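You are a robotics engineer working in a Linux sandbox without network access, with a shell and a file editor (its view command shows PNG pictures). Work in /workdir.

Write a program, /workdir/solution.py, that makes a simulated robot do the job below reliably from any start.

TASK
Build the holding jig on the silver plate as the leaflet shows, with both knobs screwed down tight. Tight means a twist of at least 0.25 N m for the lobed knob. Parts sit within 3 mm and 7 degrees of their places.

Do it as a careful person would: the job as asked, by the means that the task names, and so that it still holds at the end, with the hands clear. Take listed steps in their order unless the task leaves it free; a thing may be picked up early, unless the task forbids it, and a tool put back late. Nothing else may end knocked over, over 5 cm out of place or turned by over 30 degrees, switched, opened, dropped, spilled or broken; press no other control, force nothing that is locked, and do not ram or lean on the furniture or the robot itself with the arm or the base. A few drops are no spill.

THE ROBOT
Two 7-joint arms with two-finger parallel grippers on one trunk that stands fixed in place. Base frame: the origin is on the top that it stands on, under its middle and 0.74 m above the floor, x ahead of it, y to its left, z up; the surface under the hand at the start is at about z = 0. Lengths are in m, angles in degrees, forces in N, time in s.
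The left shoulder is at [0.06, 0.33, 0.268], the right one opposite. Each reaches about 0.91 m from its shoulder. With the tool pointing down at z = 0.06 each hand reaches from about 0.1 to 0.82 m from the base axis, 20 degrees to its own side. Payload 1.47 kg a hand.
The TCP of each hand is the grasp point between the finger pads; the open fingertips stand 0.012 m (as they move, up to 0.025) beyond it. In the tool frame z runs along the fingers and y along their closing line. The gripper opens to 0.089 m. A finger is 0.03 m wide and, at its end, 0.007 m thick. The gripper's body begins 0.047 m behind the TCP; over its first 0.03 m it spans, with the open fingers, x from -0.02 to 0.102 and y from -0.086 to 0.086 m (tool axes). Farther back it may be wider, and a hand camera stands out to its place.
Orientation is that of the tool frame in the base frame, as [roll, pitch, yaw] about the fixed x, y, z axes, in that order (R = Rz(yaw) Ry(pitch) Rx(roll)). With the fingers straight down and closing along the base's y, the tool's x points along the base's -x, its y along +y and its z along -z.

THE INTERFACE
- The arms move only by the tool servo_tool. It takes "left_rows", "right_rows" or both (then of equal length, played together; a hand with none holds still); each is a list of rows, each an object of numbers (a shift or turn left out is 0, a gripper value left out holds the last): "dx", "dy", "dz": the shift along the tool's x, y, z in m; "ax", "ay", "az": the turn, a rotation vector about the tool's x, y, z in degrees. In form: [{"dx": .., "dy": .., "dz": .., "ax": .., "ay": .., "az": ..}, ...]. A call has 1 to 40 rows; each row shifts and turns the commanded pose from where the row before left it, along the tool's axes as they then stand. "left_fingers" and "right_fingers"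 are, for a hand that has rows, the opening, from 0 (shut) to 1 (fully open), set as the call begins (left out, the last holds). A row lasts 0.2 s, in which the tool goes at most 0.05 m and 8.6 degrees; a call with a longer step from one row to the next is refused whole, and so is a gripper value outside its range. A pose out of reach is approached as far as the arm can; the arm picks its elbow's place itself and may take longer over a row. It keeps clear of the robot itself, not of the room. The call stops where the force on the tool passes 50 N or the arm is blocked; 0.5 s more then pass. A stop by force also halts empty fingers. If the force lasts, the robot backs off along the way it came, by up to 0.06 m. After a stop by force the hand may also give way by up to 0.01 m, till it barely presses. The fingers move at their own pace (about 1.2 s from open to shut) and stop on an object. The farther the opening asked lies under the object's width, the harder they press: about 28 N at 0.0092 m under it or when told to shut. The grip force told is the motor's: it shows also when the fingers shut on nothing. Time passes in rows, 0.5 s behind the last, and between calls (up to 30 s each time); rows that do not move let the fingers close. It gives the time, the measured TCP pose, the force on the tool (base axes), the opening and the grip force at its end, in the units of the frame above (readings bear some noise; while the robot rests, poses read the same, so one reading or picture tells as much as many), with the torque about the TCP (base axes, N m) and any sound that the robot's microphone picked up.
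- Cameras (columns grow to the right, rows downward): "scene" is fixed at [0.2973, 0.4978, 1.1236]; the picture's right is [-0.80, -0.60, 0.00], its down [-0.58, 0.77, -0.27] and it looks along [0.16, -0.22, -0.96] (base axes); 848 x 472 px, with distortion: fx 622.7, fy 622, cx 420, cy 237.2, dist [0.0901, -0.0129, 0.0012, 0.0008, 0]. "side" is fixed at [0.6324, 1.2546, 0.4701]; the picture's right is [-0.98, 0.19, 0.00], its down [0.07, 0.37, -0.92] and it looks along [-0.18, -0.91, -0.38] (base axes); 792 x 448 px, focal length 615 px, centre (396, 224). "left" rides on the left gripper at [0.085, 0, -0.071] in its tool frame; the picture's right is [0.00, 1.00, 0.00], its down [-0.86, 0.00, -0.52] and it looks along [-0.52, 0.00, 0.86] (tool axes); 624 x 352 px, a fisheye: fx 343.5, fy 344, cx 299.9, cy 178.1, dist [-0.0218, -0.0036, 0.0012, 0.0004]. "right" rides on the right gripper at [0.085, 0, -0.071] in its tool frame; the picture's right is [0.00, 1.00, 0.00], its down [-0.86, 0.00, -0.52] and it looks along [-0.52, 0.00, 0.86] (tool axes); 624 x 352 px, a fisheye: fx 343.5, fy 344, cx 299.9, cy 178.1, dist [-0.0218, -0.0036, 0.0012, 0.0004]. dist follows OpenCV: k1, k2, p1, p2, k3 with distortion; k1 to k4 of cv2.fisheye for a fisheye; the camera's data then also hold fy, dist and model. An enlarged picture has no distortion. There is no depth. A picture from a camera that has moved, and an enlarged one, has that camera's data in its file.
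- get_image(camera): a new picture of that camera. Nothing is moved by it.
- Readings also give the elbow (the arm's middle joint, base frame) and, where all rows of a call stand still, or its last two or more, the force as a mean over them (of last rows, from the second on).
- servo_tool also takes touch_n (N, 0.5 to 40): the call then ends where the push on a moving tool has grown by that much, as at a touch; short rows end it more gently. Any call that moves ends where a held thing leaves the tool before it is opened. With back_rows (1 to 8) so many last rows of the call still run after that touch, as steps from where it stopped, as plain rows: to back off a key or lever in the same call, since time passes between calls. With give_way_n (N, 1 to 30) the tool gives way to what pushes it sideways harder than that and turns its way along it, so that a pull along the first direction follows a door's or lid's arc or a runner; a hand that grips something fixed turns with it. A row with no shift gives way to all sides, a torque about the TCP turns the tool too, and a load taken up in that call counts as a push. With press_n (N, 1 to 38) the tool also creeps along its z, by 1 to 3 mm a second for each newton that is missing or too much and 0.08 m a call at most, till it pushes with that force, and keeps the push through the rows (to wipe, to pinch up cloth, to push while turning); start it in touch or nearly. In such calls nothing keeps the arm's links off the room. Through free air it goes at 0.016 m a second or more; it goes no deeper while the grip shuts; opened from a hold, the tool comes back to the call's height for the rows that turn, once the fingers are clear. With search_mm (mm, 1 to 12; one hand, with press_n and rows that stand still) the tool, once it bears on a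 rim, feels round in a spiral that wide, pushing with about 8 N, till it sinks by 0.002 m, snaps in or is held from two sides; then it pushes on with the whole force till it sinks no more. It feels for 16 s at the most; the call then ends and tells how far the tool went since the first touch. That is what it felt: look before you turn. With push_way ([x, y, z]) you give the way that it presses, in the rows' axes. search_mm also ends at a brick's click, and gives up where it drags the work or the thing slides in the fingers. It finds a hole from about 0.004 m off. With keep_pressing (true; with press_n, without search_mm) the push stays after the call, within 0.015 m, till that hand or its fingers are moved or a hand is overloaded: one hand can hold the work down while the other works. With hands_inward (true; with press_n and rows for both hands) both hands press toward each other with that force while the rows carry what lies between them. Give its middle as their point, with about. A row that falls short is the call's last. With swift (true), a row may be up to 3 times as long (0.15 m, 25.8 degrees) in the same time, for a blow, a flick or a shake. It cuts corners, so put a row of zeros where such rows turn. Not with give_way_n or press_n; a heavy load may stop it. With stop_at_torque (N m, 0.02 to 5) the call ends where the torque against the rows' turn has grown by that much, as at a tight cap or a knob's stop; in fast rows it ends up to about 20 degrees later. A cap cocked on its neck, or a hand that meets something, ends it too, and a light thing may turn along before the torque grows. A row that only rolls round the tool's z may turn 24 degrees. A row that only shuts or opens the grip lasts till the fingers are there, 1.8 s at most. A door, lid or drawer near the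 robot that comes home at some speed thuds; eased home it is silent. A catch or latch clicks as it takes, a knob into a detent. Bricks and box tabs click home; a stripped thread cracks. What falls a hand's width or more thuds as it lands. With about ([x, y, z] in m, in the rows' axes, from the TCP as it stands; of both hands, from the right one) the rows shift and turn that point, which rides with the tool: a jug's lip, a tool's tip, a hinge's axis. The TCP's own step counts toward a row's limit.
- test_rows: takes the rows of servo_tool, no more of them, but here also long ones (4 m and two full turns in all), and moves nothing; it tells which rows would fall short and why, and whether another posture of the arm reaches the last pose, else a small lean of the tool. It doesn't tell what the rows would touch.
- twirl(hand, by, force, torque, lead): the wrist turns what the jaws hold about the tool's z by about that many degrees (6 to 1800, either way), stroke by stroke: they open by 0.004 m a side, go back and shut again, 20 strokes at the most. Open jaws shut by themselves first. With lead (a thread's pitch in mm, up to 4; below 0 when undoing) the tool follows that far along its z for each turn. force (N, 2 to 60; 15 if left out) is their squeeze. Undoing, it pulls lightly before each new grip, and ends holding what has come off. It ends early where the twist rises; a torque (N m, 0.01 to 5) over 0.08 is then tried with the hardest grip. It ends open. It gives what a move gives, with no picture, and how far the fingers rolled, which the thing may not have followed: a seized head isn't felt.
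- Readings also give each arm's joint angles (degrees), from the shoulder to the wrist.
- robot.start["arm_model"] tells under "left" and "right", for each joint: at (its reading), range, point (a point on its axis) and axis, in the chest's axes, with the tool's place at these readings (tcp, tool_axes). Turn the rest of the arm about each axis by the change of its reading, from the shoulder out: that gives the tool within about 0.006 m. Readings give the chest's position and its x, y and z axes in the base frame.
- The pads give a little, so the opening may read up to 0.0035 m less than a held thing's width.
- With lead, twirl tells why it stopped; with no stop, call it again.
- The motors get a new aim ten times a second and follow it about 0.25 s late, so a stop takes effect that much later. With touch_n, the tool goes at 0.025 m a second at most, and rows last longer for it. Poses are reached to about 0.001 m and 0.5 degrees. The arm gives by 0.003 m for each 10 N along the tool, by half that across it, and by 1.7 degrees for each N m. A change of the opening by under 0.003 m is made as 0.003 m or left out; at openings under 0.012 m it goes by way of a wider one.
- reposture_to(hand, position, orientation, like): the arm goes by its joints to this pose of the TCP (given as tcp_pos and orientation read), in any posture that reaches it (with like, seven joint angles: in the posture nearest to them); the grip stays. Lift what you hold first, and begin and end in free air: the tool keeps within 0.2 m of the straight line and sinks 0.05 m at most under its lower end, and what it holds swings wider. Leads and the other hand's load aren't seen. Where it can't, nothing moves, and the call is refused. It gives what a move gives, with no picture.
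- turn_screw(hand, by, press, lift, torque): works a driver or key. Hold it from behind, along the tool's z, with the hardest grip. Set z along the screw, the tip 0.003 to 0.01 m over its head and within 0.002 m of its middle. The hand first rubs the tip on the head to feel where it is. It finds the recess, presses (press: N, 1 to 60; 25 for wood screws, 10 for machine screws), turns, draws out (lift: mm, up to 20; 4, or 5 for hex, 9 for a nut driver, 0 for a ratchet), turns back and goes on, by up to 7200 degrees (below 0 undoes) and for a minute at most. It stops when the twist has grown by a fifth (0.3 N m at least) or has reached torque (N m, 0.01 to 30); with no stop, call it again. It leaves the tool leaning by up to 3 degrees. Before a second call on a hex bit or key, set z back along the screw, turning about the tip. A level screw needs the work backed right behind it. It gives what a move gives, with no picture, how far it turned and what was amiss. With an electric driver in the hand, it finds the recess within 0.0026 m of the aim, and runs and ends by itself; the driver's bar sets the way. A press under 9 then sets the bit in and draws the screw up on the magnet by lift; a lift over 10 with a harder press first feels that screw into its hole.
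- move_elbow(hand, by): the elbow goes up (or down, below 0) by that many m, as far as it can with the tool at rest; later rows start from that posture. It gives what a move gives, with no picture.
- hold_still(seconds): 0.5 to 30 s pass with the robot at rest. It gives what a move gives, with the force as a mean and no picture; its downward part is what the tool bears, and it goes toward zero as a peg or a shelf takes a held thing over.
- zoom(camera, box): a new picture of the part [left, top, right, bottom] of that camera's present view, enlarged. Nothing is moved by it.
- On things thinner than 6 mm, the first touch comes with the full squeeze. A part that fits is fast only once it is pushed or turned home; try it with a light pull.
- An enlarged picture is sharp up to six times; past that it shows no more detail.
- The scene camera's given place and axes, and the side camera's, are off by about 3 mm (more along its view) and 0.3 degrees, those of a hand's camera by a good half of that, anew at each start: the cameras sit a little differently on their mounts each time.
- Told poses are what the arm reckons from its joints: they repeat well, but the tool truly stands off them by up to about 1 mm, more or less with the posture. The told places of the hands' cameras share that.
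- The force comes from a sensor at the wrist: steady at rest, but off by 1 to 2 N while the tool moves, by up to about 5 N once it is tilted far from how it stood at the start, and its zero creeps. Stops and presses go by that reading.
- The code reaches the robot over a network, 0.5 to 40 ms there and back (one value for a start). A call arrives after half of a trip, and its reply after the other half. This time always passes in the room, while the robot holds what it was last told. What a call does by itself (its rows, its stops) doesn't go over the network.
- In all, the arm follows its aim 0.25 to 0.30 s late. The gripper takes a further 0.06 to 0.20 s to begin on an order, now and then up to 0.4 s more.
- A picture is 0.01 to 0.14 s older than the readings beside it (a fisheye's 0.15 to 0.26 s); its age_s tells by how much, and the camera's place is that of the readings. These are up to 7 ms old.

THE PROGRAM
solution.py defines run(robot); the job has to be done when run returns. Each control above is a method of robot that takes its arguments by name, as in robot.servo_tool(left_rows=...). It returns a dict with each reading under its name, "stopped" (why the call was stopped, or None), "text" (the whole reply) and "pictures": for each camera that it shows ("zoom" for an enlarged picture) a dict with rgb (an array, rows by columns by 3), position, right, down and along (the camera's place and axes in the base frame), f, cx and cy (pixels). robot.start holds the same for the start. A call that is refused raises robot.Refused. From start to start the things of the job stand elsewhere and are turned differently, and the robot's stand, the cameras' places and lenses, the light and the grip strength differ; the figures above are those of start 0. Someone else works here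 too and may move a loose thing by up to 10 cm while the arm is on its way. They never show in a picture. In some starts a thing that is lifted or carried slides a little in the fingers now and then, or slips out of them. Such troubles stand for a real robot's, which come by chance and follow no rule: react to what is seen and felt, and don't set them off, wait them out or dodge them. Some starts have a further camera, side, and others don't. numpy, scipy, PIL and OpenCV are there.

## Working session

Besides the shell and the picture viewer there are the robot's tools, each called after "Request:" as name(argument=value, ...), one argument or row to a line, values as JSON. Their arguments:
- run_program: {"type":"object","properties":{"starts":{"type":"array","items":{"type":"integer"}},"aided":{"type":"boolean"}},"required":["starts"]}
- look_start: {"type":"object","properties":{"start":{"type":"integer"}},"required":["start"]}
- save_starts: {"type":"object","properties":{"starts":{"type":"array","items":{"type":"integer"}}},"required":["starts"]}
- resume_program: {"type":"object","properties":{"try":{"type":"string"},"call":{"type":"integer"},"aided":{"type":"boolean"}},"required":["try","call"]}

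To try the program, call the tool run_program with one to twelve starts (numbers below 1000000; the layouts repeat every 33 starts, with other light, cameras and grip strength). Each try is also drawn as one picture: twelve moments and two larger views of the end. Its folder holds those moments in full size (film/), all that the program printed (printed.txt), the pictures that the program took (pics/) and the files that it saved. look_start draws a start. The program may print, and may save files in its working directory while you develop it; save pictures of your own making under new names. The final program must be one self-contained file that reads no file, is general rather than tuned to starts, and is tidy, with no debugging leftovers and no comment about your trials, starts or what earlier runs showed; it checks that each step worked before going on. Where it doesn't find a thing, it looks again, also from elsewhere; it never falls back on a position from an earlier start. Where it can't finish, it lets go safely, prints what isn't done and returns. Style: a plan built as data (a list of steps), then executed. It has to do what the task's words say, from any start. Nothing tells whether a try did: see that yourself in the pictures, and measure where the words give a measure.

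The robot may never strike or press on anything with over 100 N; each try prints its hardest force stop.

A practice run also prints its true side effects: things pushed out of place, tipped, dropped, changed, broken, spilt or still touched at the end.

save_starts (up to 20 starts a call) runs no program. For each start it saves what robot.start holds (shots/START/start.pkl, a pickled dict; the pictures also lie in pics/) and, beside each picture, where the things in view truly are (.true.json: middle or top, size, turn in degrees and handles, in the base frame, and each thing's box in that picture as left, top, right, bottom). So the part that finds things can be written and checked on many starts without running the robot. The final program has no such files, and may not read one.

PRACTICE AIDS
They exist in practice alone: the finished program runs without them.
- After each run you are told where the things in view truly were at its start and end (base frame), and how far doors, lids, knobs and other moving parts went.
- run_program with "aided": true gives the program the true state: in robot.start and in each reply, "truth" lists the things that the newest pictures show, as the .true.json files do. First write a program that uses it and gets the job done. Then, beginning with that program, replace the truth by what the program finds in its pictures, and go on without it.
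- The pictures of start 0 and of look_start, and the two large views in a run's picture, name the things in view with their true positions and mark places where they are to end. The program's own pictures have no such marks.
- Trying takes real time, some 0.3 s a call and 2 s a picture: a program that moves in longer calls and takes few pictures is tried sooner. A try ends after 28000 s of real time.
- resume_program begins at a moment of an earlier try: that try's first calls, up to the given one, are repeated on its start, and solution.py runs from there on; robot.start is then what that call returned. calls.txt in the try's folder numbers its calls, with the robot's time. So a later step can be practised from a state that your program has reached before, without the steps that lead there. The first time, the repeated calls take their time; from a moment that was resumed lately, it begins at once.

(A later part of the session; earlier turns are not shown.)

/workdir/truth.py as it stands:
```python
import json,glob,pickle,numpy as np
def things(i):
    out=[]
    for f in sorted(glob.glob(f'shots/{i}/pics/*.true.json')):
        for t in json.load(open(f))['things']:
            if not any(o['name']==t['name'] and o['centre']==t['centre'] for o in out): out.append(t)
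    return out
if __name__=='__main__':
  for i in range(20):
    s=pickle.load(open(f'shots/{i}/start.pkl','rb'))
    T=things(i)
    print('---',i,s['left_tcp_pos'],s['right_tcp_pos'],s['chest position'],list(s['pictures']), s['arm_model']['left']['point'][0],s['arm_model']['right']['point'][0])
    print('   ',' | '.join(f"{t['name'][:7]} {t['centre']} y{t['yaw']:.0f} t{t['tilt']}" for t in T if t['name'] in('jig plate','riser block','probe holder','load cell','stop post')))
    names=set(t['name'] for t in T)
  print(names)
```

```bash
cd /workdir && cat src/e_planning.py src/f_arm.py
```

```text
# ---------------------------------------------------------------------------------------------
# What the left arm can reach without touching anything
# ---------------------------------------------------------------------------------------------

SHOULDER = np.array([0.06, 0.33, 0.268])
UPPER_ARM = np.array([52.5, 0, 293])
FOREARM = np.array([-77.5, 0, 342.5])
WRIST = np.array([-76, 0, 246.8])
TOOL_DOWN = turn("y", 180)
MAX_LEAN = 62

# For the seven joints and the span from shoulder to wrist: limit, easy range, limit.
POSTURE_LIMITS = np.array([
    (-170, -150, 150, 170), (-100, -80, 90, 105), (-2, -1, 1, 2), (0, 10, 160, 173),
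    (-115, -55, 55, 115), (14, 35, 135, 160), (-152, -100, 100, 152), (0, 0.1, 0.59, 0.641)])


def tool_pose(joints):
    q = joints
    return (shift(*SHOULDER) @ turn("z", -q[0]) @ turn("y", q[1]) @ turn("z", -q[2]) @ at(*UPPER_ARM)
            @ turn("y", q[3]) @ at(*FOREARM) @ turn("z", -q[4]) @ turn("y", q[5]) @ at(*WRIST)
            @ turn("z", 180 - q[6]))


def postures(poses):
    """Joint angles for many tool poses with the elbow straight up, and where the wrist then is."""
    def dot(a, b):
        return np.sum(a * b, axis=1)

    upper, fore = np.linalg.norm(UPPER_ARM) * MM, np.linalg.norm(FOREARM) * MM
    along = poses[:, :3, 2]
    flange = poses[:, :3, 3] - WRIST[2] * MM * along - SHOULDER
    outward = flange * (1, 1, 0)
    outward = unit(outward - along * dot(outward, along)[:, None])
    for _ in range(10):
        wrist = flange + WRIST[0] * MM * outward
        span = np.linalg.norm(wrist, axis=1)
        bearing = np.arctan2(wrist[:, 1], wrist[:, 0])
        rise = np.arctan2(np.hypot(wrist[:, 0], wrist[:, 1]), wrist[:, 2])
        near, far = (np.arccos(np.clip((a * a + span ** 2 - b * b) / (2 * a * span), -1, 1))
                     for a, b in ((upper, fore), (fore, upper)))
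        lift = rise - near - np.arctan2(UPPER_ARM[0], UPPER_ARM[2])
        slope = rise + far - np.arctan2(FOREARM[0], FOREARM[2])
        forearm = np.c_[np.sin(slope) * np.cos(bearing), np.sin(slope) * np.sin(bearing), np.cos(slope)]
        hinge = unit(np.cross(forearm, along))
        outward = unit(outward - np.cross(hinge, along))
    across = np.c_[-np.sin(bearing), np.cos(bearing), 0 * bearing]
    twist = np.arctan2(dot(np.cross(across, hinge), forearm), dot(across, hinge))
    roll = np.arctan2(dot(np.cross(poses[:, :3, 1], hinge), along), -dot(hinge, poses[:, :3, 1]))
    bend = np.arccos(np.clip(dot(forearm, along), -1, 1))
    return np.degrees(np.c_[-bearing, lift, 0 * lift, slope - lift, -twist, bend, -roll]), SHOULDER + wrist


def strain(joints, wrists):
    """How near postures come to the arm's limits; infinite beyond them."""
    values = np.c_[joints, np.linalg.norm(wrists - SHOULDER, axis=1)]
    lowest, low, high, highest = POSTURE_LIMITS.T
    excess = np.maximum(np.maximum((values - high) / (highest - high), (values - low) / (lowest - low)), 0)
    return np.where(excess.max(1) < 1, 3 * np.sum(excess ** 2, axis=1), np.inf)


def shifted(poses, offsets):
    poses = poses.copy()
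    poses[..., :3, 3] += offsets
    return poses


def carry_all(poses, points):
    poses = poses.astype(np.float32)
    return (poses[:, :3, :3] @ points.T.astype(np.float32) + poses[:, :3, 3:]).transpose(0, 2, 1)


FINE, COARSE = Grid(1 * MM), Grid(4 * MM)


@lru_cache(maxsize=200)
def footprint(solid, pose_entries):
    """The cells of the fine grid around a solid, and the height of its top over each."""
    pose = np.reshape(pose_entries, (4, 4))
    cells = FINE.cells(carry(pose, solid.corners))
    low, high = np.clip([cells.min(0), cells.max(0) + 1], 0, FINE.shape[::-1]).astype(int)
    x, y = (FINE.origin[i] + (np.arange(low[i], high[i]) + 0.5) * FINE.cell for i in (0, 1))
    top, bottom = np.full((len(y), len(x)), 1.0), np.full((len(y), len(x)), -1.0)
    for a, b, c, d in solid.planes @ inverse(pose):
        height = -(a * x + b * y[:, None] + d) / (c if abs(c) > 1e-6 else 1e-6)
        if c > -1e-6:
            top = np.minimum(top, height)
        else:
            bottom = np.maximum(bottom, height)
    return np.s_[low[1]:high[1], low[0]:high[0]], np.where(top > bottom, top, 0).astype(np.float32)


class Terrain:
    """The height of whatever stands highest over each place of the bench."""

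    def __init__(self, things, base=0.0, shunned=()):
        self.shunned = shunned
        self.heights = np.full(FINE.shape, base, np.float32)
        self.widened = {}
        for thing in things:
            for solid in thing.model.solids:
                cells, top = footprint(solid, tuple(thing.pose.flat))
                self.heights[cells] = np.maximum(self.heights[cells], top)

    def floor(self, points, radius):
        """The greatest height within a radius (millimetres) of each point."""
        grid = FINE if radius < 6 else COARSE
        if radius not in self.widened:
            heights = self.heights
            if grid is COARSE:
                heights = cv2.dilate(heights, np.ones((4, 4)))[2::4, 2::4]
            self.widened[radius] = cv2.dilate(heights, disc(radius * MM / grid.cell)).ravel()
        return self.widened[radius][grid.index(points)]

    def headroom(self, poses, points, radius):
        """For each pose, the least height of the points above the terrain."""
        room = np.empty(len(poses))
        for i in range(0, len(poses), 300):
            places = carry_all(poses[i:i + 300], points)
            room[i:i + 300] = (places[..., 2] - self.floor(places, radius)).min(1)
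        return room

    def effort(self, poses):
        """The strain of tool poses; infinite also where the wrist would touch something."""
        joints, wrists = postures(poses)
        costs = np.where(wrists[:, 2] - self.floor(wrists, 70) > 0.075, strain(joints, wrists), np.inf)
        for pose in self.shunned:
            distances = np.linalg.norm(poses[:, :3, 3] - pose[:3, 3], axis=1)
            turns = np.linalg.norm(poses[:, :3, :3] - pose[:3, :3], axis=(1, 2))
            costs += 4 * np.exp(-(distances / 0.08) ** 2 - (turns / 0.7) ** 2)
        return costs


HOVER = 60 * MM
FINGER_PLAY = 5


@dataclass
class Grasps:
    """Ways to hold a part: tool poses in its frame, with finger openings (millimetres) and costs."""
    poses: np.ndarray
    widths: np.ndarray
    openings: np.ndarray
    costs: np.ndarray


@cache
def grasps_of(part):
    found = []
    skin = np.vstack([solid.skin(1.5 * MM) for solid in part.model.solids])
    for grip, pitch in product(part.grips, range(0, 360, 10)):
        frame = grip @ TOOL_DOWN @ turn("y", pitch)
        sides = carry(inverse(frame), part.model.solids[0].corners)[:, 1]
        frame = frame @ shift(y=(sides.max() + sides.min()) / 2)
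        width = np.ptp(sides) / MM
        points = carry(inverse(frame), skin) / MM
        weight = carry(inverse(frame), part.centre_of_mass) / MM
        outside = np.abs(points[:, 1]) - width / 2
        face, proud = points[np.abs(outside) < 0.4][:, ::2], points[outside > 0.8][:, ::2]
        opening = width + 2 * max(outside.max(), 0) + 2 * FINGER_PLAY
        for aside in (0, -7, 7, -14, 14):
            x = weight[0] + aside
            strip = face[np.abs(face[:, 0] - x) < 12]
            for bite in (5, 7, 9, 11.5, 15, 19, 24, 30) if len(strip) > 0.2 * len(face) else ():
                tip = strip[:, 1].min() + bite
                held = strip[strip[:, 1] < tip]
                if (tip > strip[:, 1].max() + 7 or points[:, 2].min() < tip - 58
                        or np.any((np.abs(proud[:, 0] - x) < 18) & (proud[:, 1] < tip + 2.5))):
                    break
                lever = np.linalg.norm(held.mean(0) - weight[::2])
                cost = (30 / bite + lever / 15 + abs(held[:, 0].mean() - x) / 8 + abs(aside) / 20
                        + 1.5 * (1 - len(held) / len(face)))
                found.append((frame @ at(x, 0, tip - fingertip(width)), round(width), round(opening), cost))
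    return Grasps(*map(np.array, zip(*found)))


def way_out(tools, axis):
    """The direction nearest to an axis in which open fingers can leave what lies between them."""
    closing = tools[..., :3, 1]
    return unit(axis - closing * (closing @ axis)[..., None])


def rate_grasps(grasps, poses, terrain, axis=UP, rise=HOVER, wanted=True):
    """The cost of each grasp (columns) when its part has each of the poses (rows)."""
    tools = np.array(poses)[:, None] @ grasps.poses
    lean = np.degrees(np.arccos(np.clip(-tools[..., 2, 2], -1, 1)))
    usable = wanted & (lean < MAX_LEAN) & (np.abs(tools[..., :3, 1] @ axis) < 0.5)
    costs = np.full(usable.shape, np.inf)
    for width, opening in set(zip(grasps.widths, grasps.openings)):
        chosen = usable & (grasps.widths == width) & (grasps.openings == opening)
        tool, points = tools[chosen], hand_points(int(width), int(opening))
        way = way_out(tool, axis)
        cost = (lean[chosen] / 32) ** 2 + 8 * np.abs(tool[:, :3, 1] @ axis) ** 2
        cost += np.maximum(terrain.effort(tool), terrain.effort(shifted(tool, rise * way)))
        checks = [(points[::8], 0, 2, np.inf), (points, 0, 2, np.inf), (points, 0, 4, 1.5),
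                  (points[::2], 0, 8, 0.6), (points[::2], 0.02, 4, 2.0), (points[::2], 0.045, 8, 2.0)]
        for sample_points, height, radius, price in checks:
            left = np.flatnonzero(np.isfinite(cost))
            room = terrain.headroom(shifted(tool[left], height * way[left]), sample_points, radius)
            cost[left[room < 2 * MM]] += price
        costs[chosen] = cost
    return costs


def route(start, roll, goal, terrain, points):
    """The shortest of several paths between two tool poses that clear the terrain.

    Each moves the joints evenly, draws the arm in on the way, and is no higher than need be.
    """
    first, last = postures(np.array([start, goal]))[0]
    first[6] += 360 * round((roll - first[6]) / 360)
    count = int(np.abs((last - first) * (1.4, 1.4, 1, 1.4, 1, 1, 0.6)).max() / 1.5) + 2
    plain = np.array([start, *map(tool_pose, np.linspace(first, last, count + 2)[1:-1]), goal])
    inward = unit((SHOULDER - plain[:, :3, 3]) * (1, 1, 0))
    inward *= np.sin(np.linspace(0, np.pi, len(plain)))[:, None]
    options = []
    for tuck in (0, 0.06, 0.12, 0.2, 0.28, -0.06):
        path = shifted(plain, tuck * inward)
        for _ in range(2):
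            heights = path[:, 2, 3] + np.maximum(0.018 - terrain.headroom(path, points, 20), 0)
            heights = maximum_filter1d(heights, 3)
            path[:, 2, 3] = np.minimum(np.maximum.accumulate(heights),
                                       np.maximum.accumulate(heights[::-1])[::-1])
            wrists = postures(path)[1] - SHOULDER
            excess = np.maximum(np.linalg.norm(wrists, axis=1) - POSTURE_LIMITS[7, 3], 0)
            path = shifted(path, -1.1 * excess[:, None] * unit(wrists * (1, 1, 0)))
        if path[:, 2, 3].max() < 0.5 and terrain.headroom(path, points, 8).min() > 0:
            places = np.vstack([start[:3, 3], path[:, :3, 3], goal[:3, 3]])
            length = np.linalg.norm(np.diff(places, axis=0) * (1, 1, 2), axis=1).sum()
            options.append((length + np.minimum(strain(*postures(path)), 10).mean() / 10, path))
    if not options:
        raise Setback("there is no free way for the arm")
    return [*min(options, key=lambda option: option[0])[1], goal]


def viewpoints(target, distance, slants):
    """Tool poses whose camera looks at a point, from all sides, at these angles to the vertical."""
    eye = np.array([shift(*target) @ heading @ turn("y", -slant) @ TOOL_DOWN @ turn("z", 90)
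                    @ shift(z=-distance) for heading in ROUND for slant in slants])
    return eye @ inverse(HAND_CAMERA)


# ---------------------------------------------------------------------------------------------
# Driving an arm and its camera
# ---------------------------------------------------------------------------------------------

STILL = {}
ARM_GIVE = np.array([0.1, 0.1, 0.28]) * MM  # for each newton along the tool's axes


def rows_along(path, stride, ease_out):
    """Rows that lead through a list of tool poses, with a pause at each sharp corner."""
    steps = np.diff([pose[:3, 3] for pose in path], axis=0)
    lengths = np.linalg.norm(steps, axis=1)
    angles = np.array([apart(a, b)[1] for a, b in zip(path, path[1:])])
    marks = np.r_[0, np.cumsum(np.maximum(lengths / stride, angles / 8) + 1e-6)]
    corners = [i for i in range(1, len(steps)) if min(lengths[i - 1:i + 1]) > 2 * MM
               and angle_between(steps[i - 1], steps[i]) > 60]
    rows = []
    for first, last in zip([0] + corners, corners + [len(steps)]):
        tail = np.array([0.75, 0.25, 0.05]) if last == len(steps) and ease_out else np.zeros(1)
        stops = marks[last] - tail * min(1, marks[last] - marks[first])
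        stops = np.r_[np.linspace(marks[first], stops[0], int(stops[0] - marks[first]) + 2), stops[1:]]
        places = np.interp(np.union1d(stops, marks[last]), marks, range(len(path)))
        index = np.minimum(places.astype(int), len(steps) - 1)
        poses = [blend(path[i], path[i + 1], place - i) for i, place in zip(index, places)]
        for a, b in zip(poses, poses[1:]):
            change = np.r_[(inverse(a) @ b)[:3, 3], np.degrees(rotation_between(a, b))]
            rows.append(dict(zip(("dx", "dy", "dz", "ax", "ay", "az"), change.tolist())))
        rows.append(STILL)
    return rows


class Hand:
    """One arm with its gripper and camera."""

    def __init__(self, robot, side):
        self.robot, self.side = robot, side
        self.reading = robot.start
        self.lens = None
        self.mount_error = np.eye(4)

    def read(self, name):
        return np.array(self.reading[f"{self.side}_{name}"])

    @property
    def pose(self):
        rotation = Rotation.from_euler("xyz", self.read("orientation"), degrees=True)
        return shift(*self.read("tcp_pos")) @ spin(rotation.as_rotvec())

    @property
    def gap(self):
        return float(self.read("finger_gap")) / MM

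    def call(self, control, **arguments):
        """Uses one of the robot's controls; returns why it was stopped, if it was."""
        try:
            self.reading = getattr(self.robot, control)(**arguments)
        except self.robot.Refused as refusal:
            raise Setback(f"the robot refused: {refusal}") from refusal
        return self.reading["stopped"]

    def servo(self, rows, opening=None, **options):
        if opening is not None:
            options[f"{self.side}_fingers"] = float(np.clip(opening / FULL_OPENING, 0, 1))
        for first in range(0, len(rows), 40):
            stopped = self.call("servo_tool", **{f"{self.side}_rows": rows[first:first + 40]}, **options)
            if stopped:
                return stopped
        return None

    def follow(self, path, opening=None, stride=45 * MM):
        """Moves through free air along a list of poses."""
        stopped = self.servo(rows_along([self.pose, *path], stride, True), opening)
        if stopped:
            raise Setback(f"the move was {stopped}")
        distance, angle = apart(self.pose, path[-1])
        note("follow", distance, angle) if distance > 1.5 or angle > 0.7 else None  # DEV
        if distance > 9 or angle > 4:
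            raise Setback("the arm fell short of its goal")

    def straighten(self):
        """Brings the elbow back up if it has swung to one side."""
        wrist, elbow = postures(self.pose[None])[1][0] - SHOULDER, self.read("elbow") - SHOULDER
        if abs(elbow @ unit(np.cross(wrist, UP))) > 0.07:
            self.call("move_elbow", hand=self.side, by=0.2)

    def feel(self, path, force, stride=5 * MM):
        """Moves slowly along a list of poses, but stops at a touch; tells whether there was one."""
        return bool(self.servo(rows_along([self.pose, *path], stride, False), touch_n=force))

    def relax(self, free_force):
        """Takes the arm's aim back by as much as the present load bends the arm."""
        load = self.pose[:3, :3].T @ (self.read("force") - free_force)
        if np.linalg.norm(load) > 3:
            self.servo([dict(zip(("dx", "dy", "dz"), (load * ARM_GIVE).tolist()))])

    def press(self, direction, force, rows=2, **options):
        """Pushes with a steady force in a direction of the base frame."""
        way = (self.pose[:3, :3].T @ direction).tolist()
        return self.servo([STILL] * rows, press_n=force, push_way=way, **options)

    def set_fingers(self, opening):
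        self.servo([STILL] * 2, opening)

    def view(self, picture):
        tool = self.pose
        pose = tool @ self.mount_error @ inverse(tool) @ Camera(picture).pose
        return View(picture, pose, [Thing(fingers(round(self.gap)), tool)])

    def look(self, points=None):
        """A view from the hand's camera: all of it, or enlarged about some points."""
        if points is None or self.lens is None:
            self.lens = self.robot.get_image(camera=self.side)["pictures"][self.side]
            if points is None:
                return self.view(self.lens)
        camera = Camera(self.lens, self.pose @ self.mount_error @ HAND_CAMERA)
        pixels = np.clip(camera.project(points), 0, camera.size)
        side = np.clip(np.ptp(pixels, axis=0).max(), camera.size[0] / 6, camera.size[1] - 1)
        corner = np.clip((pixels.min(0) + pixels.max(0) - side) / 2, 0, camera.size - side)
        box = [int(value) for value in (*corner, *(corner.astype(int) + int(side)))]
        return self.view(self.robot.zoom(camera=self.side, box=box)["pictures"]["zoom"])

    def outline(self):
        """A generous model of the whole arm as it stands."""
        tool = self.pose
        joints = [SHOULDER, self.read("elbow"), carry(tool, WRIST * (0, 0, -MM)), tool[:3, 3]]
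        limbs = []
        for a, b in zip(joints, joints[1:]):
            pose = shift(*a) @ spin(Rotation.align_vectors([b - a], [UP])[0].as_rotvec())
            limbs.append(rod(105, -60, np.linalg.norm(b - a) / MM + 60, "pale", pose=pose))
        return Thing(Model(limbs, spacing=1), np.eye(4))
```

```bash
cd /workdir && cat src/g_bench.py
```

```text
# ---------------------------------------------------------------------------------------------
# Finding out what lies where
# ---------------------------------------------------------------------------------------------

PARKED = shift(*SHOULDER[:2]) @ turn("z", 100) @ shift(0.52, 0, 0.35) @ HALF_TURN @ TOOL_DOWN
RIGHT_PARKED = shift(0.22, -0.35, 0.36) @ TOOL_DOWN
BALL = np.vstack([np.eye(3), -np.eye(3)])


def offsets_within(radius, spacing, axes=np.eye(3)[:2]):
    """A grid of offsets in a plane; sizes are in millimetres."""
    steps = np.arange(-round(radius / spacing), round(radius / spacing) + 1) * spacing
    grid = np.array([pair for pair in product(steps, steps) if np.hypot(*pair) <= radius])
    return grid * MM @ axes


def refine(thing, views, screens, ties, reaches=(2.5, 1.5, 1.0, 0.7, 0.5), lookalikes=True):
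    """Fits a part to the views; returns how well they bear it out, and the part as fitted."""
    pose = fit([thing], views, ties, screens, reaches) @ thing.pose
    options = [thing.part.at(pose @ motion) for motion in (np.eye(4), *thing.part.lookalikes * lookalikes)]
    return max(((agreement(option, views, screens), option) for option in options),
               key=lambda option: option[0])


def pin_down(thing, view):
    """Finds the plate or a tray in a view when its place is only roughly known."""
    poses = [shift(*offset) @ thing.pose @ turn("z", angle)
             for offset in offsets_within(21, 7) for angle in (-2, 0, 2)]
    guesses = search(thing.model, [view], poses, offsets_within(4.5, 1.5), grain=1.5 * MM, keep=5, every=2)
    options = []
    for _, pose in guesses:
        motion = fit([Thing(thing.model, pose)], [view], freedom((4, 4, 3), (0.2, 0.2, 2)),
                     reaches=(5, 3, 2, 1.5, 1, 0.7, 0.5))
        options.append((agreement(Thing(thing.model, motion @ pose), [view]), motion @ pose))
    return max(options, key=lambda option: option[0])


@cache
def attitudes(part, at_rest):
    """A part's poses over the origin: its rests at all headings, or else every orientation."""
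    if at_rest:
        poses = [heading @ rest for rest, _ in part.rests for heading in ROUND]
    else:
        poses = [laid(part.model, axes) for axes in Rotation.random(6000, 0).as_matrix()]
    kept, twins = [], np.array(part.twins)[:, :3, :3]
    seen = np.zeros((0, 9))
    for pose in poses:
        if np.all(seen @ pose[:3, :3].ravel() < 1 + 2 * np.cos(np.radians(10 if at_rest else 18))):
            kept.append(pose)
            seen = np.vstack([seen, (pose[:3, :3] @ twins).reshape(-1, 9)])
    return np.array(kept)


def recognise(part, views, site, floors, screens, at_rest):
    """The best guesses at where a part lies about a site, as (agreement, thing) pairs."""
    def poses_over(place):
        return np.vstack([shifted(attitudes(part, at_rest), (*place[:2], floor)) for floor in floors])

    rough = search(part.model, views, poses_over(site), offsets_within(45, 2.5), screens,
                   grain=2.5 * MM, keep=25, every=4)
    ties = level(3, 8) if at_rest else freedom((3, 3, 3), (10, 10, 10))
    guesses = []
    for _, pose in rough:
        guesses += search(part.model, views, [pose], offsets_within(6, 1), screens, 1.2 * MM, every=2)
    guesses.sort(key=lambda guess: -guess[0])
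    fitted = [refine(part.at(pose), views, screens, ties, (4, 3, 2, 1.5, 1))[1] for _, pose in guesses[:5]]
    return [refine(thing, views, screens, freedom((2, 2, 1), (2, 2, 4))) for thing in fitted]


class Bench:
    """What is known of the things on the bench, and the looking that finds it out."""

    def __init__(self, robot, needed):
        self.robot = robot
        self.hand = Hand(robot, "left")
        self.needed = list(needed)
        self.fixtures = [Thing(ROBOT, np.eye(4))]
        self.plate = self.overview = None
        self.trays, self.leaflets = [], []
        self.stock = []      # parts that lie ready
        self.built = []      # (part, seat) pairs
        self.strangers = []  # what lies about and has not been recognised
        self.shunned = []    # tool poses at which something went wrong

    @property
    def jig(self):
        return [self.plate] + [part.at(self.plate.pose @ seat) for part, seat in self.built]

    @property
    def missing(self):
        known = [thing.part for thing in self.stock] + [part for part, _ in self.built]
        return [part for part in PARTS if known.count(part) < self.needed.count(part)]

    def things_near(self, point, radius=0.1):
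        return [thing for thing in self.jig + self.trays + self.stock
                if np.linalg.norm(thing.centre - point) < radius + thing.model.radius]

    def terrain(self, without=None):
        if self.plate is None:
            return Terrain(self.fixtures, base=0.15)
        things = self.jig + self.trays + self.stock + self.strangers + self.fixtures
        things += [Thing(LEAFLET_AND_WALL, leaflet.pose) for leaflet in self.leaflets]
        return Terrain([thing for thing in things if thing is not without], shunned=self.shunned)

    def travel(self, goal, opening=None, load=np.zeros((0, 3))):
        """Takes the tool, with the points of its load, over everything to a pose."""
        hand = self.hand
        points = np.vstack([hand_points(round(max(hand.gap, opening or 0)))[::3], load])
        try:
            hand.follow(route(hand.pose, hand.read("joint angles")[6], goal, self.terrain(), points), opening)
        except Setback:
            self.shunned.append(goal)
            raise
        hand.straighten()

    def free_spot(self, terrain):
        """A clear place on the bench, in easy reach and near the plate."""
        places = Grid(16 * MM).points().reshape(-1, 3)
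        costs = 3 * np.abs(np.linalg.norm((places - SHOULDER)[:, :2], axis=1) - 0.5)
        costs += np.linalg.norm(places - self.plate.centre, axis=1)
        for radius, price in ((45, np.inf), (70, 1.0), (100, 0.2)):
            costs[(terrain.floor(places, radius) > 0) | ~self.overview.on_bench(places, radius * MM)] += price
        return places[costs.argmin()]

    def stow_right_arm(self):
        right = Hand(self.robot, "right")
        right.follow([shift(*right.pose[:2, 3], RIGHT_PARKED[2, 3]) @ TOOL_DOWN, RIGHT_PARKED])
        self.fixtures.append(right.outline())

    def park(self):
        self.travel(PARKED, FULL_OPENING)

    def view_of(self, target, radius, distances, slants, others=()):
        """Goes where the camera sees a place well, and otherwise than other views, and looks."""
        tools = np.vstack([viewpoints(target, distance, slants) for distance in distances])
        eyes = (tools @ HAND_CAMERA)[:, :3, 3]
        sights = unit(eyes - target)
        for _ in range(4):
            terrain = self.terrain()
            costs = terrain.effort(tools) + 8 * np.linalg.norm(eyes - target, axis=1) + 3 * sights[:, 2]
            costs += np.abs(postures(tools)[0] - self.hand.read("joint angles")).max(1) / 100
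            costs[terrain.headroom(tools, hand_points(89)[::3], 20) < 0.02] = np.inf
            for thing, corner in product(self.things_near(target), 12 * MM * BALL[[0, 1, 3, 4]]):
                costs += thing.hides(np.tile(target + corner, (len(eyes), 1)), eyes)
            for other in others:
                costs += 5 * (sights[:, :2] @ unit((other.eye - target)[:2])) ** 2
            if np.isinf(costs.min()):
                break
            with suppress(Setback):
                self.travel(tools[costs.argmin()], FULL_OPENING)
                return self.hand.look(target + radius * BALL)
        raise Setback("the camera cannot be brought to see the place")

    def overviews(self):
        """Wide views of the bench: first from the scene camera, then from the hand."""
        self.park()
        picture = self.robot.get_image(camera="scene")["pictures"]["scene"]
        yield Overview(View(picture, screens=[self.hand.outline(), *self.fixtures]))
        for bearing in (40, 0, -40):
            self.travel(shift(*SHOULDER[:2]) @ turn("z", bearing) @ shift(0.42, 0, 0.4)
                        @ HALF_TURN @ turn("y", 25) @ TOOL_DOWN)
            view = self.hand.look()
            view.screens += self.fixtures
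            yield Overview(view)

    def survey(self):
        """Looks over the bench until the plate and all the parts that are needed are found."""
        for overview in self.overviews():
            self.overview = self.overview or overview
            self.leaflets = self.leaflets or overview.locate(LEAFLET, 1)
            plates, trays = overview.locate(PLATE, 1), overview.locate(TRAY, 2, PARTS)
            if self.plate is None and not plates:
                continue
            new_plate = self.plate is None
            self.plate = self.plate or plates[0]
            new_trays = [tray for tray in trays
                         if all(apart(tray.pose, known.pose)[0] > 150 for known in self.trays)]
            self.trays += new_trays
            nested = [part.at(tray.pose @ part.nest) for tray in new_trays for part in PARTS]
            self.strangers = nested + [Thing(UNKNOWN, shift(*site)) for site in self.sites(overview, nested)]
            if new_plate:
                self.calibrate()
            for tray in new_trays:
                self.check_nests(tray)
            self.strangers = [Thing(UNKNOWN, shift(*site)) for site in self.sites(overview)]
            for stranger in list(self.strangers):
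                if self.missing:
                    with suppress(Setback):
                        self.examine(stranger.pose[:3, 3])
            if not self.missing:
                return
        if self.plate is None:
            raise Setback("the silver plate was not found")

    def sites(self, overview, more=()):
        known = self.jig[1:] + self.stock + self.leaflets + list(more)
        surfaces = [self.plate] + self.trays
        return sorted(overview.clutter(surfaces, known),
                      key=lambda site: min(np.linalg.norm(site - thing.centre) for thing in surfaces))

    def calibrate(self):
        """Finds the plate and how the camera sits, from views with the wrist rolled round."""
        plate, hand = self.plate, self.hand
        place = plate.pose[:3, 3]
        bearing = np.degrees(np.arctan2(*(place - SHOULDER)[1::-1]))
        marks, sightings = PLATE.points[::40], []
        pose = plate.pose
        for roll in (-130, -45, 45, 130):
            self.travel(shift(*place[:2], 0.17) @ turn("z", bearing + 180 + roll) @ TOOL_DOWN, FULL_OPENING)
            view, tool = hand.look(carry(pose, PLATE.corners)), hand.pose
            score, pose = pin_down(Thing(PLATE, pose), view)
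            note("calibrate", roll, score)  # DEV
            if score > 0.5:
                pixels = view.project(carry(pose, marks))
                sightings.append((view, tool, pixels, view.shows(pixels)))
            pose = flattened(pose)
        if len(sightings) < 3:
            self.plate = None
            raise Setback("the plate is not where it seemed to be")

        def misfit(values):
            error = nudge(np.eye(4), HAND_CAMERA[:3, 3], values[:6])
            points = carry(nudge(pose, place, values[6:]), marks)
            misses = [(view.project(carry(tool @ inverse(error) @ inverse(tool), points)) - pixels)[shown]
                      * 5 / shown.sum() ** 0.5 for view, tool, pixels, shown in sightings]
            return np.r_[np.vstack(misses).ravel(), values / leeway]

        leeway = np.r_[[2 * MM] * 3, [0.004] * 3, 0.01, 0.01, 0.2 * MM, 0.001, 0.001, 0.05]
        values = least_squares(misfit, np.zeros(12), x_scale=leeway, loss="soft_l1").x
        hand.mount_error = nudge(np.eye(4), HAND_CAMERA[:3, 3], values[:6])
        plate.pose = flattened(nudge(pose, place, values[6:]))
        note("mount", values[:3] / MM, np.degrees(values[3:6]), "rest", np.std(misfit(values)), plate)  # DEV

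    def check_nests(self, tray):
        """Finds a tray exactly, and adds the parts in its nests to the stock."""
        view = self.view_of(tray.centre + 0.02 * UP, 0.17, (0.32, 0.38), (15, 30))
        tray.pose = flattened(pin_down(tray, view)[1])
        nested = [part.at(tray.pose @ part.nest) for part in PARTS]
        for thing in nested:
            screens = [tray] + [other for other in nested if other is not thing and other.part.entry > 15]
            score, thing = refine(thing, [view], screens, level(1, 1), (2, 1.5, 1))
            note("nest", thing, score)  # DEV
            if score > 0.4 and thing.part in self.missing:
                self.stock.append(thing)

    def examine(self, site, hints=()):
        """Looks closely at a place, and adds the missing parts that lie there to the stock."""
        views, target = [], site + 0.018 * UP
        for _ in range(2):
            views.append(self.view_of(target, 0.07, (0.21, 0.25, 0.3), (25, 38, 50), views))
        found = self.identify(site, views, hints)
        self.strangers = [stranger for stranger in self.strangers
                          if all(np.linalg.norm((stranger.centre - thing.centre)[:2]) > 0.035 for thing in found)]
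        return found

    def identify(self, site, views, hints):
        surfaces = Terrain([self.plate] + self.trays)
        floors = {round(float(height), 4) for height in surfaces.floor(site + offsets_within(30, 15), 0)
                  if height < 0.03}
        found = []
        for at_rest in (True, True, False):
            screens = self.things_near(site)
            guesses = [refine(hint, views, screens, freedom((3, 3, 1), (2, 2, 4))) for hint in hints
                       if hint.part in self.missing]
            for part in self.missing:
                guesses += recognise(part, views, site, floors, screens, at_rest)
            guesses = [guess for guess in guesses if self.is_plausible(guess[1], screens)]
            score, thing = max(guesses, key=lambda guess: guess[0], default=(0, None))
            note("identify", at_rest, thing, score)  # DEV
            if score > (0.6 if at_rest else 0.5):
                self.stock.append(thing)
                found.append(thing)
        return found

    @staticmethod
    def is_plausible(thing, neighbours):
        points = carry(thing.pose, thing.model.skin)
        return (points[:, 2].min() > -2.5 * MM
                and all(other.holds(points, 2 * MM).mean() < 0.2 for other in neighbours))
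```

```bash
cd /workdir && cat src/h_fitter.py; cat devtail.py; cat build.py; cat dv.py; cat t.py
```

```text
# ---------------------------------------------------------------------------------------------
# Fitting the parts
# ---------------------------------------------------------------------------------------------

@dataclass
class Hold:
    """A part between the fingers."""
    part: Part
    pose: np.ndarray  # in the tool frame
    width: int
    opening: int
    failures: int = 0

    def as_grasps(self):
        return Grasps(*(np.array([value]) for value in (inverse(self.pose), self.width, self.opening, 0.0)))


class Fitter:
    """Takes parts from the bench to their seats, by way of the bench where one grasp won't do."""

    def __init__(self, bench):
        self.bench, self.hand = bench, bench.hand
        self.hold = None
        self.lost = None  # where a part was when it went missing

    @property
    def held(self):
        return self.hold.part.at(self.hand.pose @ self.hold.pose)

    def fit_part(self, step):
        for _ in range(14):
            try:
                if self.hold is None:
                    self.find_lost_parts()
                    self.fetch(step)
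                self.deliver(step)
            except Setback as setback:
                note("SETBACK", step.part.name, str(setback)[:150])  # DEV
                self.recover()
            if any(seat is step.seat for _, seat in self.bench.built):
                return
        raise Setback("the part could not be seated")

    def recover(self):
        """Notes a part that has left the fingers, and lifts the hand off the work."""
        hand = self.hand
        if self.hold and hand.gap < self.hold.width - 5:
            self.lost, self.hold = self.held, None
        with suppress(Setback):
            hand.feel([shifted(hand.pose, 0.025 * UP)], 25)

    def find_lost_parts(self):
        bench, lost = self.bench, self.lost
        if bench.missing and lost:
            self.lost = None
            below = lost.centre * (1, 1, 0)
            below[2] = min(Terrain([bench.plate] + bench.trays).floor(below, 0), 0.0224)
            homes = [tray.pose @ lost.part.nest for tray in bench.trays]
            bench.strangers.append(Thing(UNKNOWN, shift(*below)))
            with suppress(Setback):
                bench.examine(below, [lost] + [lost.part.at(home) for home in homes])
        if bench.missing:
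            bench.survey()

    # Choosing ----------------------------------------------------------------------------------

    def destinations(self, step, grasps, holding, terrain):
        """Where a part can go (its seat first, then rests on the bench) and each grasp's cost there."""
        part, seat = step.part, self.bench.plate.pose @ step.seat
        wanted = np.isfinite(holding)
        on_axis = np.hypot(*grasps.poses[:, :2, 3].T) < 2 * MM
        coaxial = on_axis & (grasps.poses[:, 2, 2] < -np.cos(np.radians(4)))
        goals = [seat @ twin for twin in part.twins]
        costs = rate_grasps(grasps, goals, terrain, seat[:3, 2], max(HOVER, (part.entry + 20) * MM),
                            wanted & (coaxial | (part.pitch == 0)))
        if (costs + holding).min() > holding.min() + 8:
            spot = shift(*self.bench.free_spot(terrain))
            for rest in (rest for rest, firm in part.rests if firm):
                poses = [spot @ heading @ rest for heading in ROUND[::2]]
                tilt = min(angle_between((rest @ twin)[:3, 2], UP) for twin in part.twins)
                goals += poses
                costs = np.vstack([costs, rate_grasps(grasps, poses, terrain, wanted=wanted) + 7 + tilt / 9])
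        return goals, costs

    def fetch(self, step):
        """Picks up the part, and in the way, that promises the easiest passage to the seat."""
        bench, part = self.bench, step.part
        grasps, options = grasps_of(part), []
        for thing in (thing for thing in bench.stock if thing.part is part):
            terrain = bench.terrain(without=thing)
            picks = rate_grasps(grasps, [thing.pose @ twin for twin in part.twins], terrain)
            holding = grasps.costs + picks.min(0)
            if np.isfinite(holding.min()):
                costs = holding + self.destinations(step, grasps, holding, terrain)[1].min(0)
                best = costs.argmin()
                distance = np.linalg.norm(thing.centre - (bench.plate.pose @ step.seat)[:3, 3])
                in_the_way = bench.plate.holds([thing.centre * (1, 1, 0) + 0.009 * UP], -0.01)[0]
                options.append((costs[best] + 5 * distance - 30 * in_the_way, thing,
                                part.twins[picks[:, best].argmin()], best))
        cost, thing, twin, best = min(options, key=lambda option: option[0], default=[np.inf] * 4)
        if np.isinf(cost):
            raise Setback(f"no {part.name} can be grasped")
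        note("fetch", thing, cost, "grasp", grasps.poses[best][:3, 3] / MM, angle_between(grasps.poses[best][:3, 2], -UP))  # DEV
        thing.pose = thing.pose @ twin
        self.pick(thing, Hold(part, inverse(grasps.poses[best]), grasps.widths[best], grasps.openings[best]))

    def deliver(self, step):
        """Takes the held part to its seat, or else lays it down for a better grasp."""
        hold, twins = self.hold, step.part.twins
        terrain = self.bench.terrain()
        holding = np.array([0.0])
        goals, costs = self.destinations(step, hold.as_grasps(), holding, terrain)
        best = costs.argmin()
        if np.isinf(costs.min()):
            raise Setback(f"there is nowhere to put the {step.part.name}")
        note("deliver", best < len(twins), costs.min())  # DEV
        if best < len(twins):
            self.seat(step, twins[best])
        else:
            self.lay_down(goals[best])

    # Picking up and laying down ----------------------------------------------------------------

    def track(self, thing):
        """Looks at a part that is about to be picked up, and corrects its pose."""
        view = self.hand.look(thing.centre + (thing.model.radius + 10 * MM) * BALL)
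        screens = [other for other in self.bench.things_near(thing.centre) if other is not thing]
        poses = [turn("z", angle, thing.centre) @ thing.pose for angle in (0, -6, 6)]
        guess = search(thing.model, [view], poses, offsets_within(9, 0.7), screens, 0.7 * MM)[0][1]
        ties = freedom((3, 3, 0.5), (0.7, 0.7, 5))
        options = [refine(thing.part.at(pose), [view], screens, ties, lookalikes=False)
                   for pose in (thing.pose, guess)]
        score, found = options[options[1][0] > options[0][0] + 0.03]
        note("track", found, score, apart(found.pose, thing.pose))  # DEV
        if score < 0.3:
            self.bench.stock.remove(thing)
            self.lost = thing
            raise Setback(f"the {thing.part.name} is not where it was")
        thing.pose = found.pose

    def pick(self, thing, hold):
        bench, hand = self.bench, self.hand
        grasp = inverse(hold.pose)
        way = way_out(thing.pose @ grasp, UP)
        bench.travel(shifted(thing.pose @ grasp, HOVER * way), hold.opening)
        self.track(thing)
        tool = thing.pose @ grasp
        hover = shifted(tool, (HOVER - 4 * MM) * way)
        bench.stock.remove(thing)
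        if not hand.feel([hover, tool], 6):
            offset = inverse(hand.pose) @ tool
            hand.set_fingers(0)
            note("grip", hand.gap, hold.width, offset[:3, 3] / MM, hand.read("force"))  # DEV
            if abs(hand.gap - hold.width) < 3:
                hold.pose = shift(offset[0, 3], 0, offset[2, 3]) @ hold.pose
                self.hold = hold
                hand.follow([shifted(tool, 0.035 * UP)], stride=12 * MM)
                return
            hand.set_fingers(hold.opening)
        self.lost = thing
        bench.shunned.append(tool)
        hand.follow([hover], stride=15 * MM)
        raise Setback(f"the fingers did not close on the {thing.part.name}")

    def carry_to(self, pose):
        """Carries the held part to a pose."""
        hold = self.hold
        self.bench.travel(pose @ inverse(hold.pose), load=carry(hold.pose, hold.part.model.skin[::4]))
        if self.hand.gap < hold.width - 5:
            raise Setback(f"the {hold.part.name} has left the fingers")

    def check_hold(self, view):
        """Measures how the part sits in the fingers; tells whether it has shifted much."""
        hold, tool = self.hold, self.hand.pose
        part, expected = hold.part, self.held
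        steady = refine(expected, [view], (), freedom((0.6, 0.2, 0.6), (0.5, 1, 0.5), tool), lookalikes=False)
        pad = np.array([0, 0, fingertip(hold.width) - 8]) * MM
        poses = [tool @ shift(*offset) @ turn("y", angle, pad) @ hold.pose
                 for offset in offsets_within(21, 7, np.eye(3)[::2]) if offset @ tool[2, :3] < 4 * MM
                 for angle in (0, -7, 7, -15, 15, -25, 25)]
        guesses = search(part.model, [view], poses, offsets_within(5, 1, tool[:3, ::2].T[:2]),
                         grain=0.8 * MM, keep=3, every=2)
        slid = max((refine(part.at(pose), [view], (), freedom((3, 0.2, 3), (0.5, 5, 0.5), tool),
                           (3, 2, 1.5, 1, 0.7, 0.5), lookalikes=False) for _, pose in guesses),
                   key=lambda option: option[0])
        found = slid[1] if slid[0] > steady[0] + 0.08 else steady[1]
        note("hold", steady[0], tool[:3, :3].T @ (steady[1].centre - expected.centre) / MM, apart(steady[1].pose, expected.pose)[1], "slid", slid[0], tool[:3, :3].T @ (slid[1].centre - expected.centre) / MM, apart(slid[1].pose, expected.pose)[1])  # DEV
        hold.pose = inverse(tool) @ found.pose
        distance, angle = apart(found.pose, expected.pose)
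        return distance > 4 or angle > 4

    def release(self, axis):
        """Opens the fingers and draws the hand back; returns the part as it was let go."""
        hand, thing = self.hand, self.held
        hand.set_fingers(self.hold.opening)
        self.hold, self.lost = None, thing
        hand.follow([shifted(hand.pose, HOVER * way_out(hand.pose, axis))], stride=20 * MM)
        return thing

    def lay_down(self, goal):
        hand = self.hand
        self.carry_to(shifted(goal, 0.025 * UP))
        if self.check_hold(hand.look(carry(self.held.pose, 1.3 * self.held.model.corners))):
            return
        free_force, tool = hand.read("force"), goal @ inverse(self.hold.pose)
        hand.feel([shifted(tool, 0.02 * UP), shifted(tool, -0.002 * UP)], 3, stride=2.5 * MM)
        hand.relax(free_force)
        self.bench.stock.append(self.release(UP))

    # Seating -----------------------------------------------------------------------------------

    def sight_seat(self, step, things):
        """Looks at a seat and some things; returns the view and where the seat appears in it."""
        bench = self.bench
        seat = bench.plate.pose @ step.seat
        points = [carry(thing.pose, thing.model.corners) for thing in things]
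        view = self.hand.look(np.vstack(points + [seat[:3, 3] + 0.045 * BALL[[0, 1, 3, 4]]]))
        motion = fit(bench.jig, [view], freedom((1.5, 1.5, 0.5), (0.1, 0.1, 0.4)), things,
                     (3, 2, 1.5, 1, 0.7, 0.5))
        plate = Thing(PLATE, motion @ bench.plate.pose)
        note("sight", (motion @ seat - seat)[:3, 3] / MM, agreement(plate, [view], bench.jig[1:] + things))  # DEV
        return view, motion @ seat

    def seat(self, step, twin):
        bench, hand, part = self.bench, self.hand, step.part
        seat = bench.plate.pose @ step.seat
        self.carry_to(seat @ at(z=part.entry + 20) @ twin)
        view, seat = self.sight_seat(step, [self.held])
        if self.check_hold(view):
            return
        free_force = hand.read("force")

        def tool_at(height):
            return seat @ at(z=height) @ twin @ inverse(self.hold.pose)

        def height():
            return (inverse(seat) @ self.held.pose @ inverse(twin))[2, 3] / MM

        if part.pitch:
            hand.feel([tool_at(part.entry + 15), tool_at(0)], 3, stride=2 * MM)
            self.screw_on(step, seat, height)
        else:
            lowest = max(part.slack - 3, 0)
            hand.feel([tool_at(part.entry + 15), tool_at(lowest - 1)], 5, stride=(3 + part.entry / 50) * MM)
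            note("felt", height(), hand.read("force") - free_force)  # DEV
            for _ in range(3):
                if height() < part.slack + 1.5:
                    break
                hand.press(-seat[:3, 2], 12, search_mm=3)
                note("searched", height(), hand.read("force") - free_force)  # DEV
            if not part.slack:
                hand.press(-seat[:3, 2], 10)
                note("pressed", height(), hand.read("force") - free_force)  # DEV
            hand.relax(free_force)
            if height() > part.slack + 2.5:
                self.hold.failures += 1
                hand.follow([tool_at(part.entry + 20)], stride=10 * MM)
                raise Setback(f"the {part.name} would not go in")
        self.release(seat[:3, 2])
        self.confirm(step)

    def screw_on(self, step, seat, height):
        raise NotImplementedError

    def confirm(self, step):
        """Checks by eye that a part is in its seat."""
        bench, part = self.bench, step.part
        view, seat = self.sight_seat(step, [part.at(bench.plate.pose @ step.seat)])
        score, thing = refine(part.at(seat), [view], bench.jig, freedom((1, 1, 1), (1, 1, 2)), lookalikes=False)
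        note("confirm", score, (inverse(seat) @ thing.pose)[:3, 3] / MM, apart(seat, thing.pose)[1])  # DEV
        bench.built.append((part, step.seat))
        self.lost = None


# ---------------------------------------------------------------------------------------------
# The plan
# ---------------------------------------------------------------------------------------------

@dataclass(eq=False)
class Step:
    part: Part
    side: str
    seat: np.ndarray  # in the plate's frame


def pair(part, x, y, z, pose=np.eye(4), mirrored=False):
    """The two steps that fit a part on the left and on the right of the plate."""
    return [Step(part, "left", at(-x, y, z) @ pose),
            Step(part, "right", at(x, y, z) @ (HALF_TURN if mirrored else np.eye(4)) @ pose)]


PLAN = [
    *pair(POST, 44, 71, 18),
    *pair(RISER, 44, 18, 18),
    *pair(CELL, 44, 18, 48),
    *pair(PAD, 44, 18, 64),
    *pair(HOLDER, 44, -57, 18),
    *pair(PROBE, 44, -57, 18, HOLDER_MOUTH @ at(z=-20)),
    *pair(TOWER, 100, 18, 18, mirrored=True),
    *pair(ARM, 100, 18, 90, mirrored=True),
    *pair(WASHER, 100, 18, 102),
    *pair(KNOB, 100, 18, 108),
]


def run(robot):
    bench = Bench(robot, [step.part for step in PLAN])
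    fitter = Fitter(bench)
    steps = list(PLAN)
    try:
        bench.stow_right_arm()
        bench.survey()
        while steps:
            fitter.fit_part(steps[0])
            steps.pop(0)
    except Setback as setback:
        print(f"Stopped: {setback}.")
        print("Not done:", ", ".join(f"{step.side} {step.part.name}" for step in steps))
    bench.park()

# ---- dev instrumentation ----
import pickle as _pickle, time as _time
_LOG=[];_ST={'robot':None,'t':0,'views':[],'quiet':False}
def _fmt(x):
    if isinstance(x,Thing):
        p=x.pose;return '%s[%s y%.1f t%.1f]'%(x.part.name if x.part else 'thing',' '.join('%.1f'%v for v in x.centre/MM),np.degrees(np.arctan2(p[1,0],p[0,0])),angle_between(p[:3,2],UP))
    if isinstance(x,(float,np.floating)): return '%.2f'%x
    if isinstance(x,np.ndarray): return '('+' '.join('%.2f'%v for v in x.ravel())+')'
    if isinstance(x,tuple): return '('+' '.join(map(_fmt,x))+')'
    return str(x)
def note(*a):
    line='%.0f #%d '%(_ST['t'],len(_ST['views'])-1)+' '.join(map(_fmt,a))
    if _ST['robot'] is None:
        if not _ST['quiet']: print(line)
    else:
        with open('log.txt','a') as f: f.write(line+'\n')
def _pack(th): return (th.part.name if th.part else {PLATE:'plate',TRAY:'tray',LEAFLET:'leaflet'}.get(th.model,'unknown'),th.pose)
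def _unpack(x):
    n,p=x
    for q in PARTS:
        if q.name==n: return q.at(p)
    return Thing({'plate':PLATE,'tray':TRAY,'leaflet':LEAFLET,'unknown':UNKNOWN}[n],p)
_call=Hand.call
def _call2(self,control,**a):
    t=_ST['t'];r=_call(self,control,**a);_ST['t']=self.reading['t']
    if _ST['robot'] is not None:
        with open('moves.txt','a') as f:
            o={k:(len(v) if k.endswith('rows') else np.round(v,2).tolist() if not isinstance(v,str) else v) for k,v in a.items()}
            f.write('%.1f %s %s -> %s F%s M%s gap%.1f q%s %s\n'%(_ST['t'],control,o,self.read('tcp_pos').tolist(),self.read('force').tolist(),self.read('moment').tolist(),self.gap,self.read('joint angles').round().astype(int).tolist(),(self.reading['text'][:400].replace('\n',' | ') if control!='servo_tool' or 'search_mm' in a else r or '')))
    return r
Hand.call=_call2
_view=Hand.view
def _view2(self,picture):
    v=_view(self,picture);b=_ST.get('bench')
    rec=dict(picture={k:x for k,x in picture.items()},pose=v.pose,tool=self.pose,gap=self.gap,t=_ST['t'],things=[_pack(x) for x in (b.jig+b.trays+b.stock if b and b.plate else [])],truth=_ST.get('truth'))
    _ST['views'].append(1)
    if _ST['robot'] is not None:
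        rec['picture']['rgb']=cv2.imencode('.png',picture['rgb'])[1]
        with open('views.pkl','ab') as f: _pickle.dump(rec,f)
    return v
Hand.view=_view2
class _Spy:
    def __init__(s,r): s._r=r;s.start=r.start;s.Refused=r.Refused
    def __getattr__(s,n):
        def f(**a):
            r=getattr(s._r,n)(**a);_ST['truth']=r.get('truth');return r
        return f
_binit=Bench.__init__
def _binit2(self,robot,*a):
    _ST['robot']=robot;_ST['bench']=self;_binit(self,_Spy(robot),*a)
Bench.__init__=_binit2
def load_views(path):
    out=[]
    with open(path+'/views.pkl','rb') as f:
        while True:
            try: r=_pickle.load(f)
            except EOFError: break
            r['picture']['rgb']=cv2.imdecode(r['picture']['rgb'],1)
            v=View(r['picture'],r['pose'],[Thing(fingers(round(r['gap'])),r['tool'])]);v.tool=r['tool'];v.things=[_unpack(x) for x in r['things']];v.t=r['t'];v.truth=r['truth'];v.gap=r['gap']
            out.append(v)
    return out
# python build.py [final] | [dev script]
import glob,sys
src=''.join(open(f).read() for f in sorted(glob.glob('/workdir/src/*.py')))
if sys.argv[1:]==['final']:
    src=''.join(l for l in src.splitlines(True) if not l.rstrip().endswith('# DEV'))
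else:
    src+=open('/workdir/devtail.py').read()
    for a in sys.argv[1:]: src+='\n'+(open(a).read() if a.endswith('.py') else a)+'\n'
open('/workdir/solution.py','w').write(src)
compile(src,'solution.py','exec');print(len(src.splitlines()),'lines')
# dev prelude: loads the dev build and helpers
import subprocess,glob,json,time,sys,pickle
subprocess.run([sys.executable,'/workdir/build.py'],stdout=subprocess.DEVNULL) if 0 else None
_src=''.join(open(f).read() for f in sorted(glob.glob('/workdir/src/*.py')))+open('/workdir/devtail.py').read()
open('/workdir/all.py','w').write(_src);exec(compile(_src,'/workdir/all.py','exec'))
np.set_printoptions(suppress=True,linewidth=170,precision=2)
exec('def yaw'+open('/workdir/dimfit.py').read().split('def yaw')[1])
def picture(path):
    d=json.load(open(path+'.json'));d['rgb']=cv2.imread(path+'.png')[...,::-1].copy();return d
def scene_of(run,k=1): return picture(sorted(glob.glob(run+'/pics/*_scene.png'))[k][:-4])
exec(open('dv.py').read())
from truth import things
# offline recognition test on the saved close views of run 008
_ST['quiet']=True
run=sys.argv[1];k=int(run.split('start')[1])%33;V=load_views(run)
class R: start={}
b=Bench.__new__(Bench);b.needed=PARTS*2;b.built=[]
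last=V[-1].things;b.plate=last[0];b.trays=[t for t in last if t.model is TRAY]
for t in b.trays: t.pose=flattened(t.pose)
T=things(k)
loose=[t for t in T if t['foot_top_z'][0]<0.003 and t['name']!='jig plate']
b.stock=[p.at(t.pose@p.nest) for t in b.trays for p in PARTS if not any(l['name']==p.name and np.linalg.norm(l['centre']-t.centre)<.3 for l in loose)]
print(run,[(l['name'][:7],l['centre'],l['yaw'],l['tilt']) for l in loose])
for l in open(run+'/log.txt'):
    if 'site' in l:
        site=np.array(l.split('(')[1].strip(')\n').split(),float)*MM;i=int(l.split('#')[1].split()[0])
        if site[2]>0.01: continue
        t0=time.time();_ST['quiet']=False;b.identify(site,V[i-1:i+1],());print('  %.1fs'%(time.time()-t0))
```

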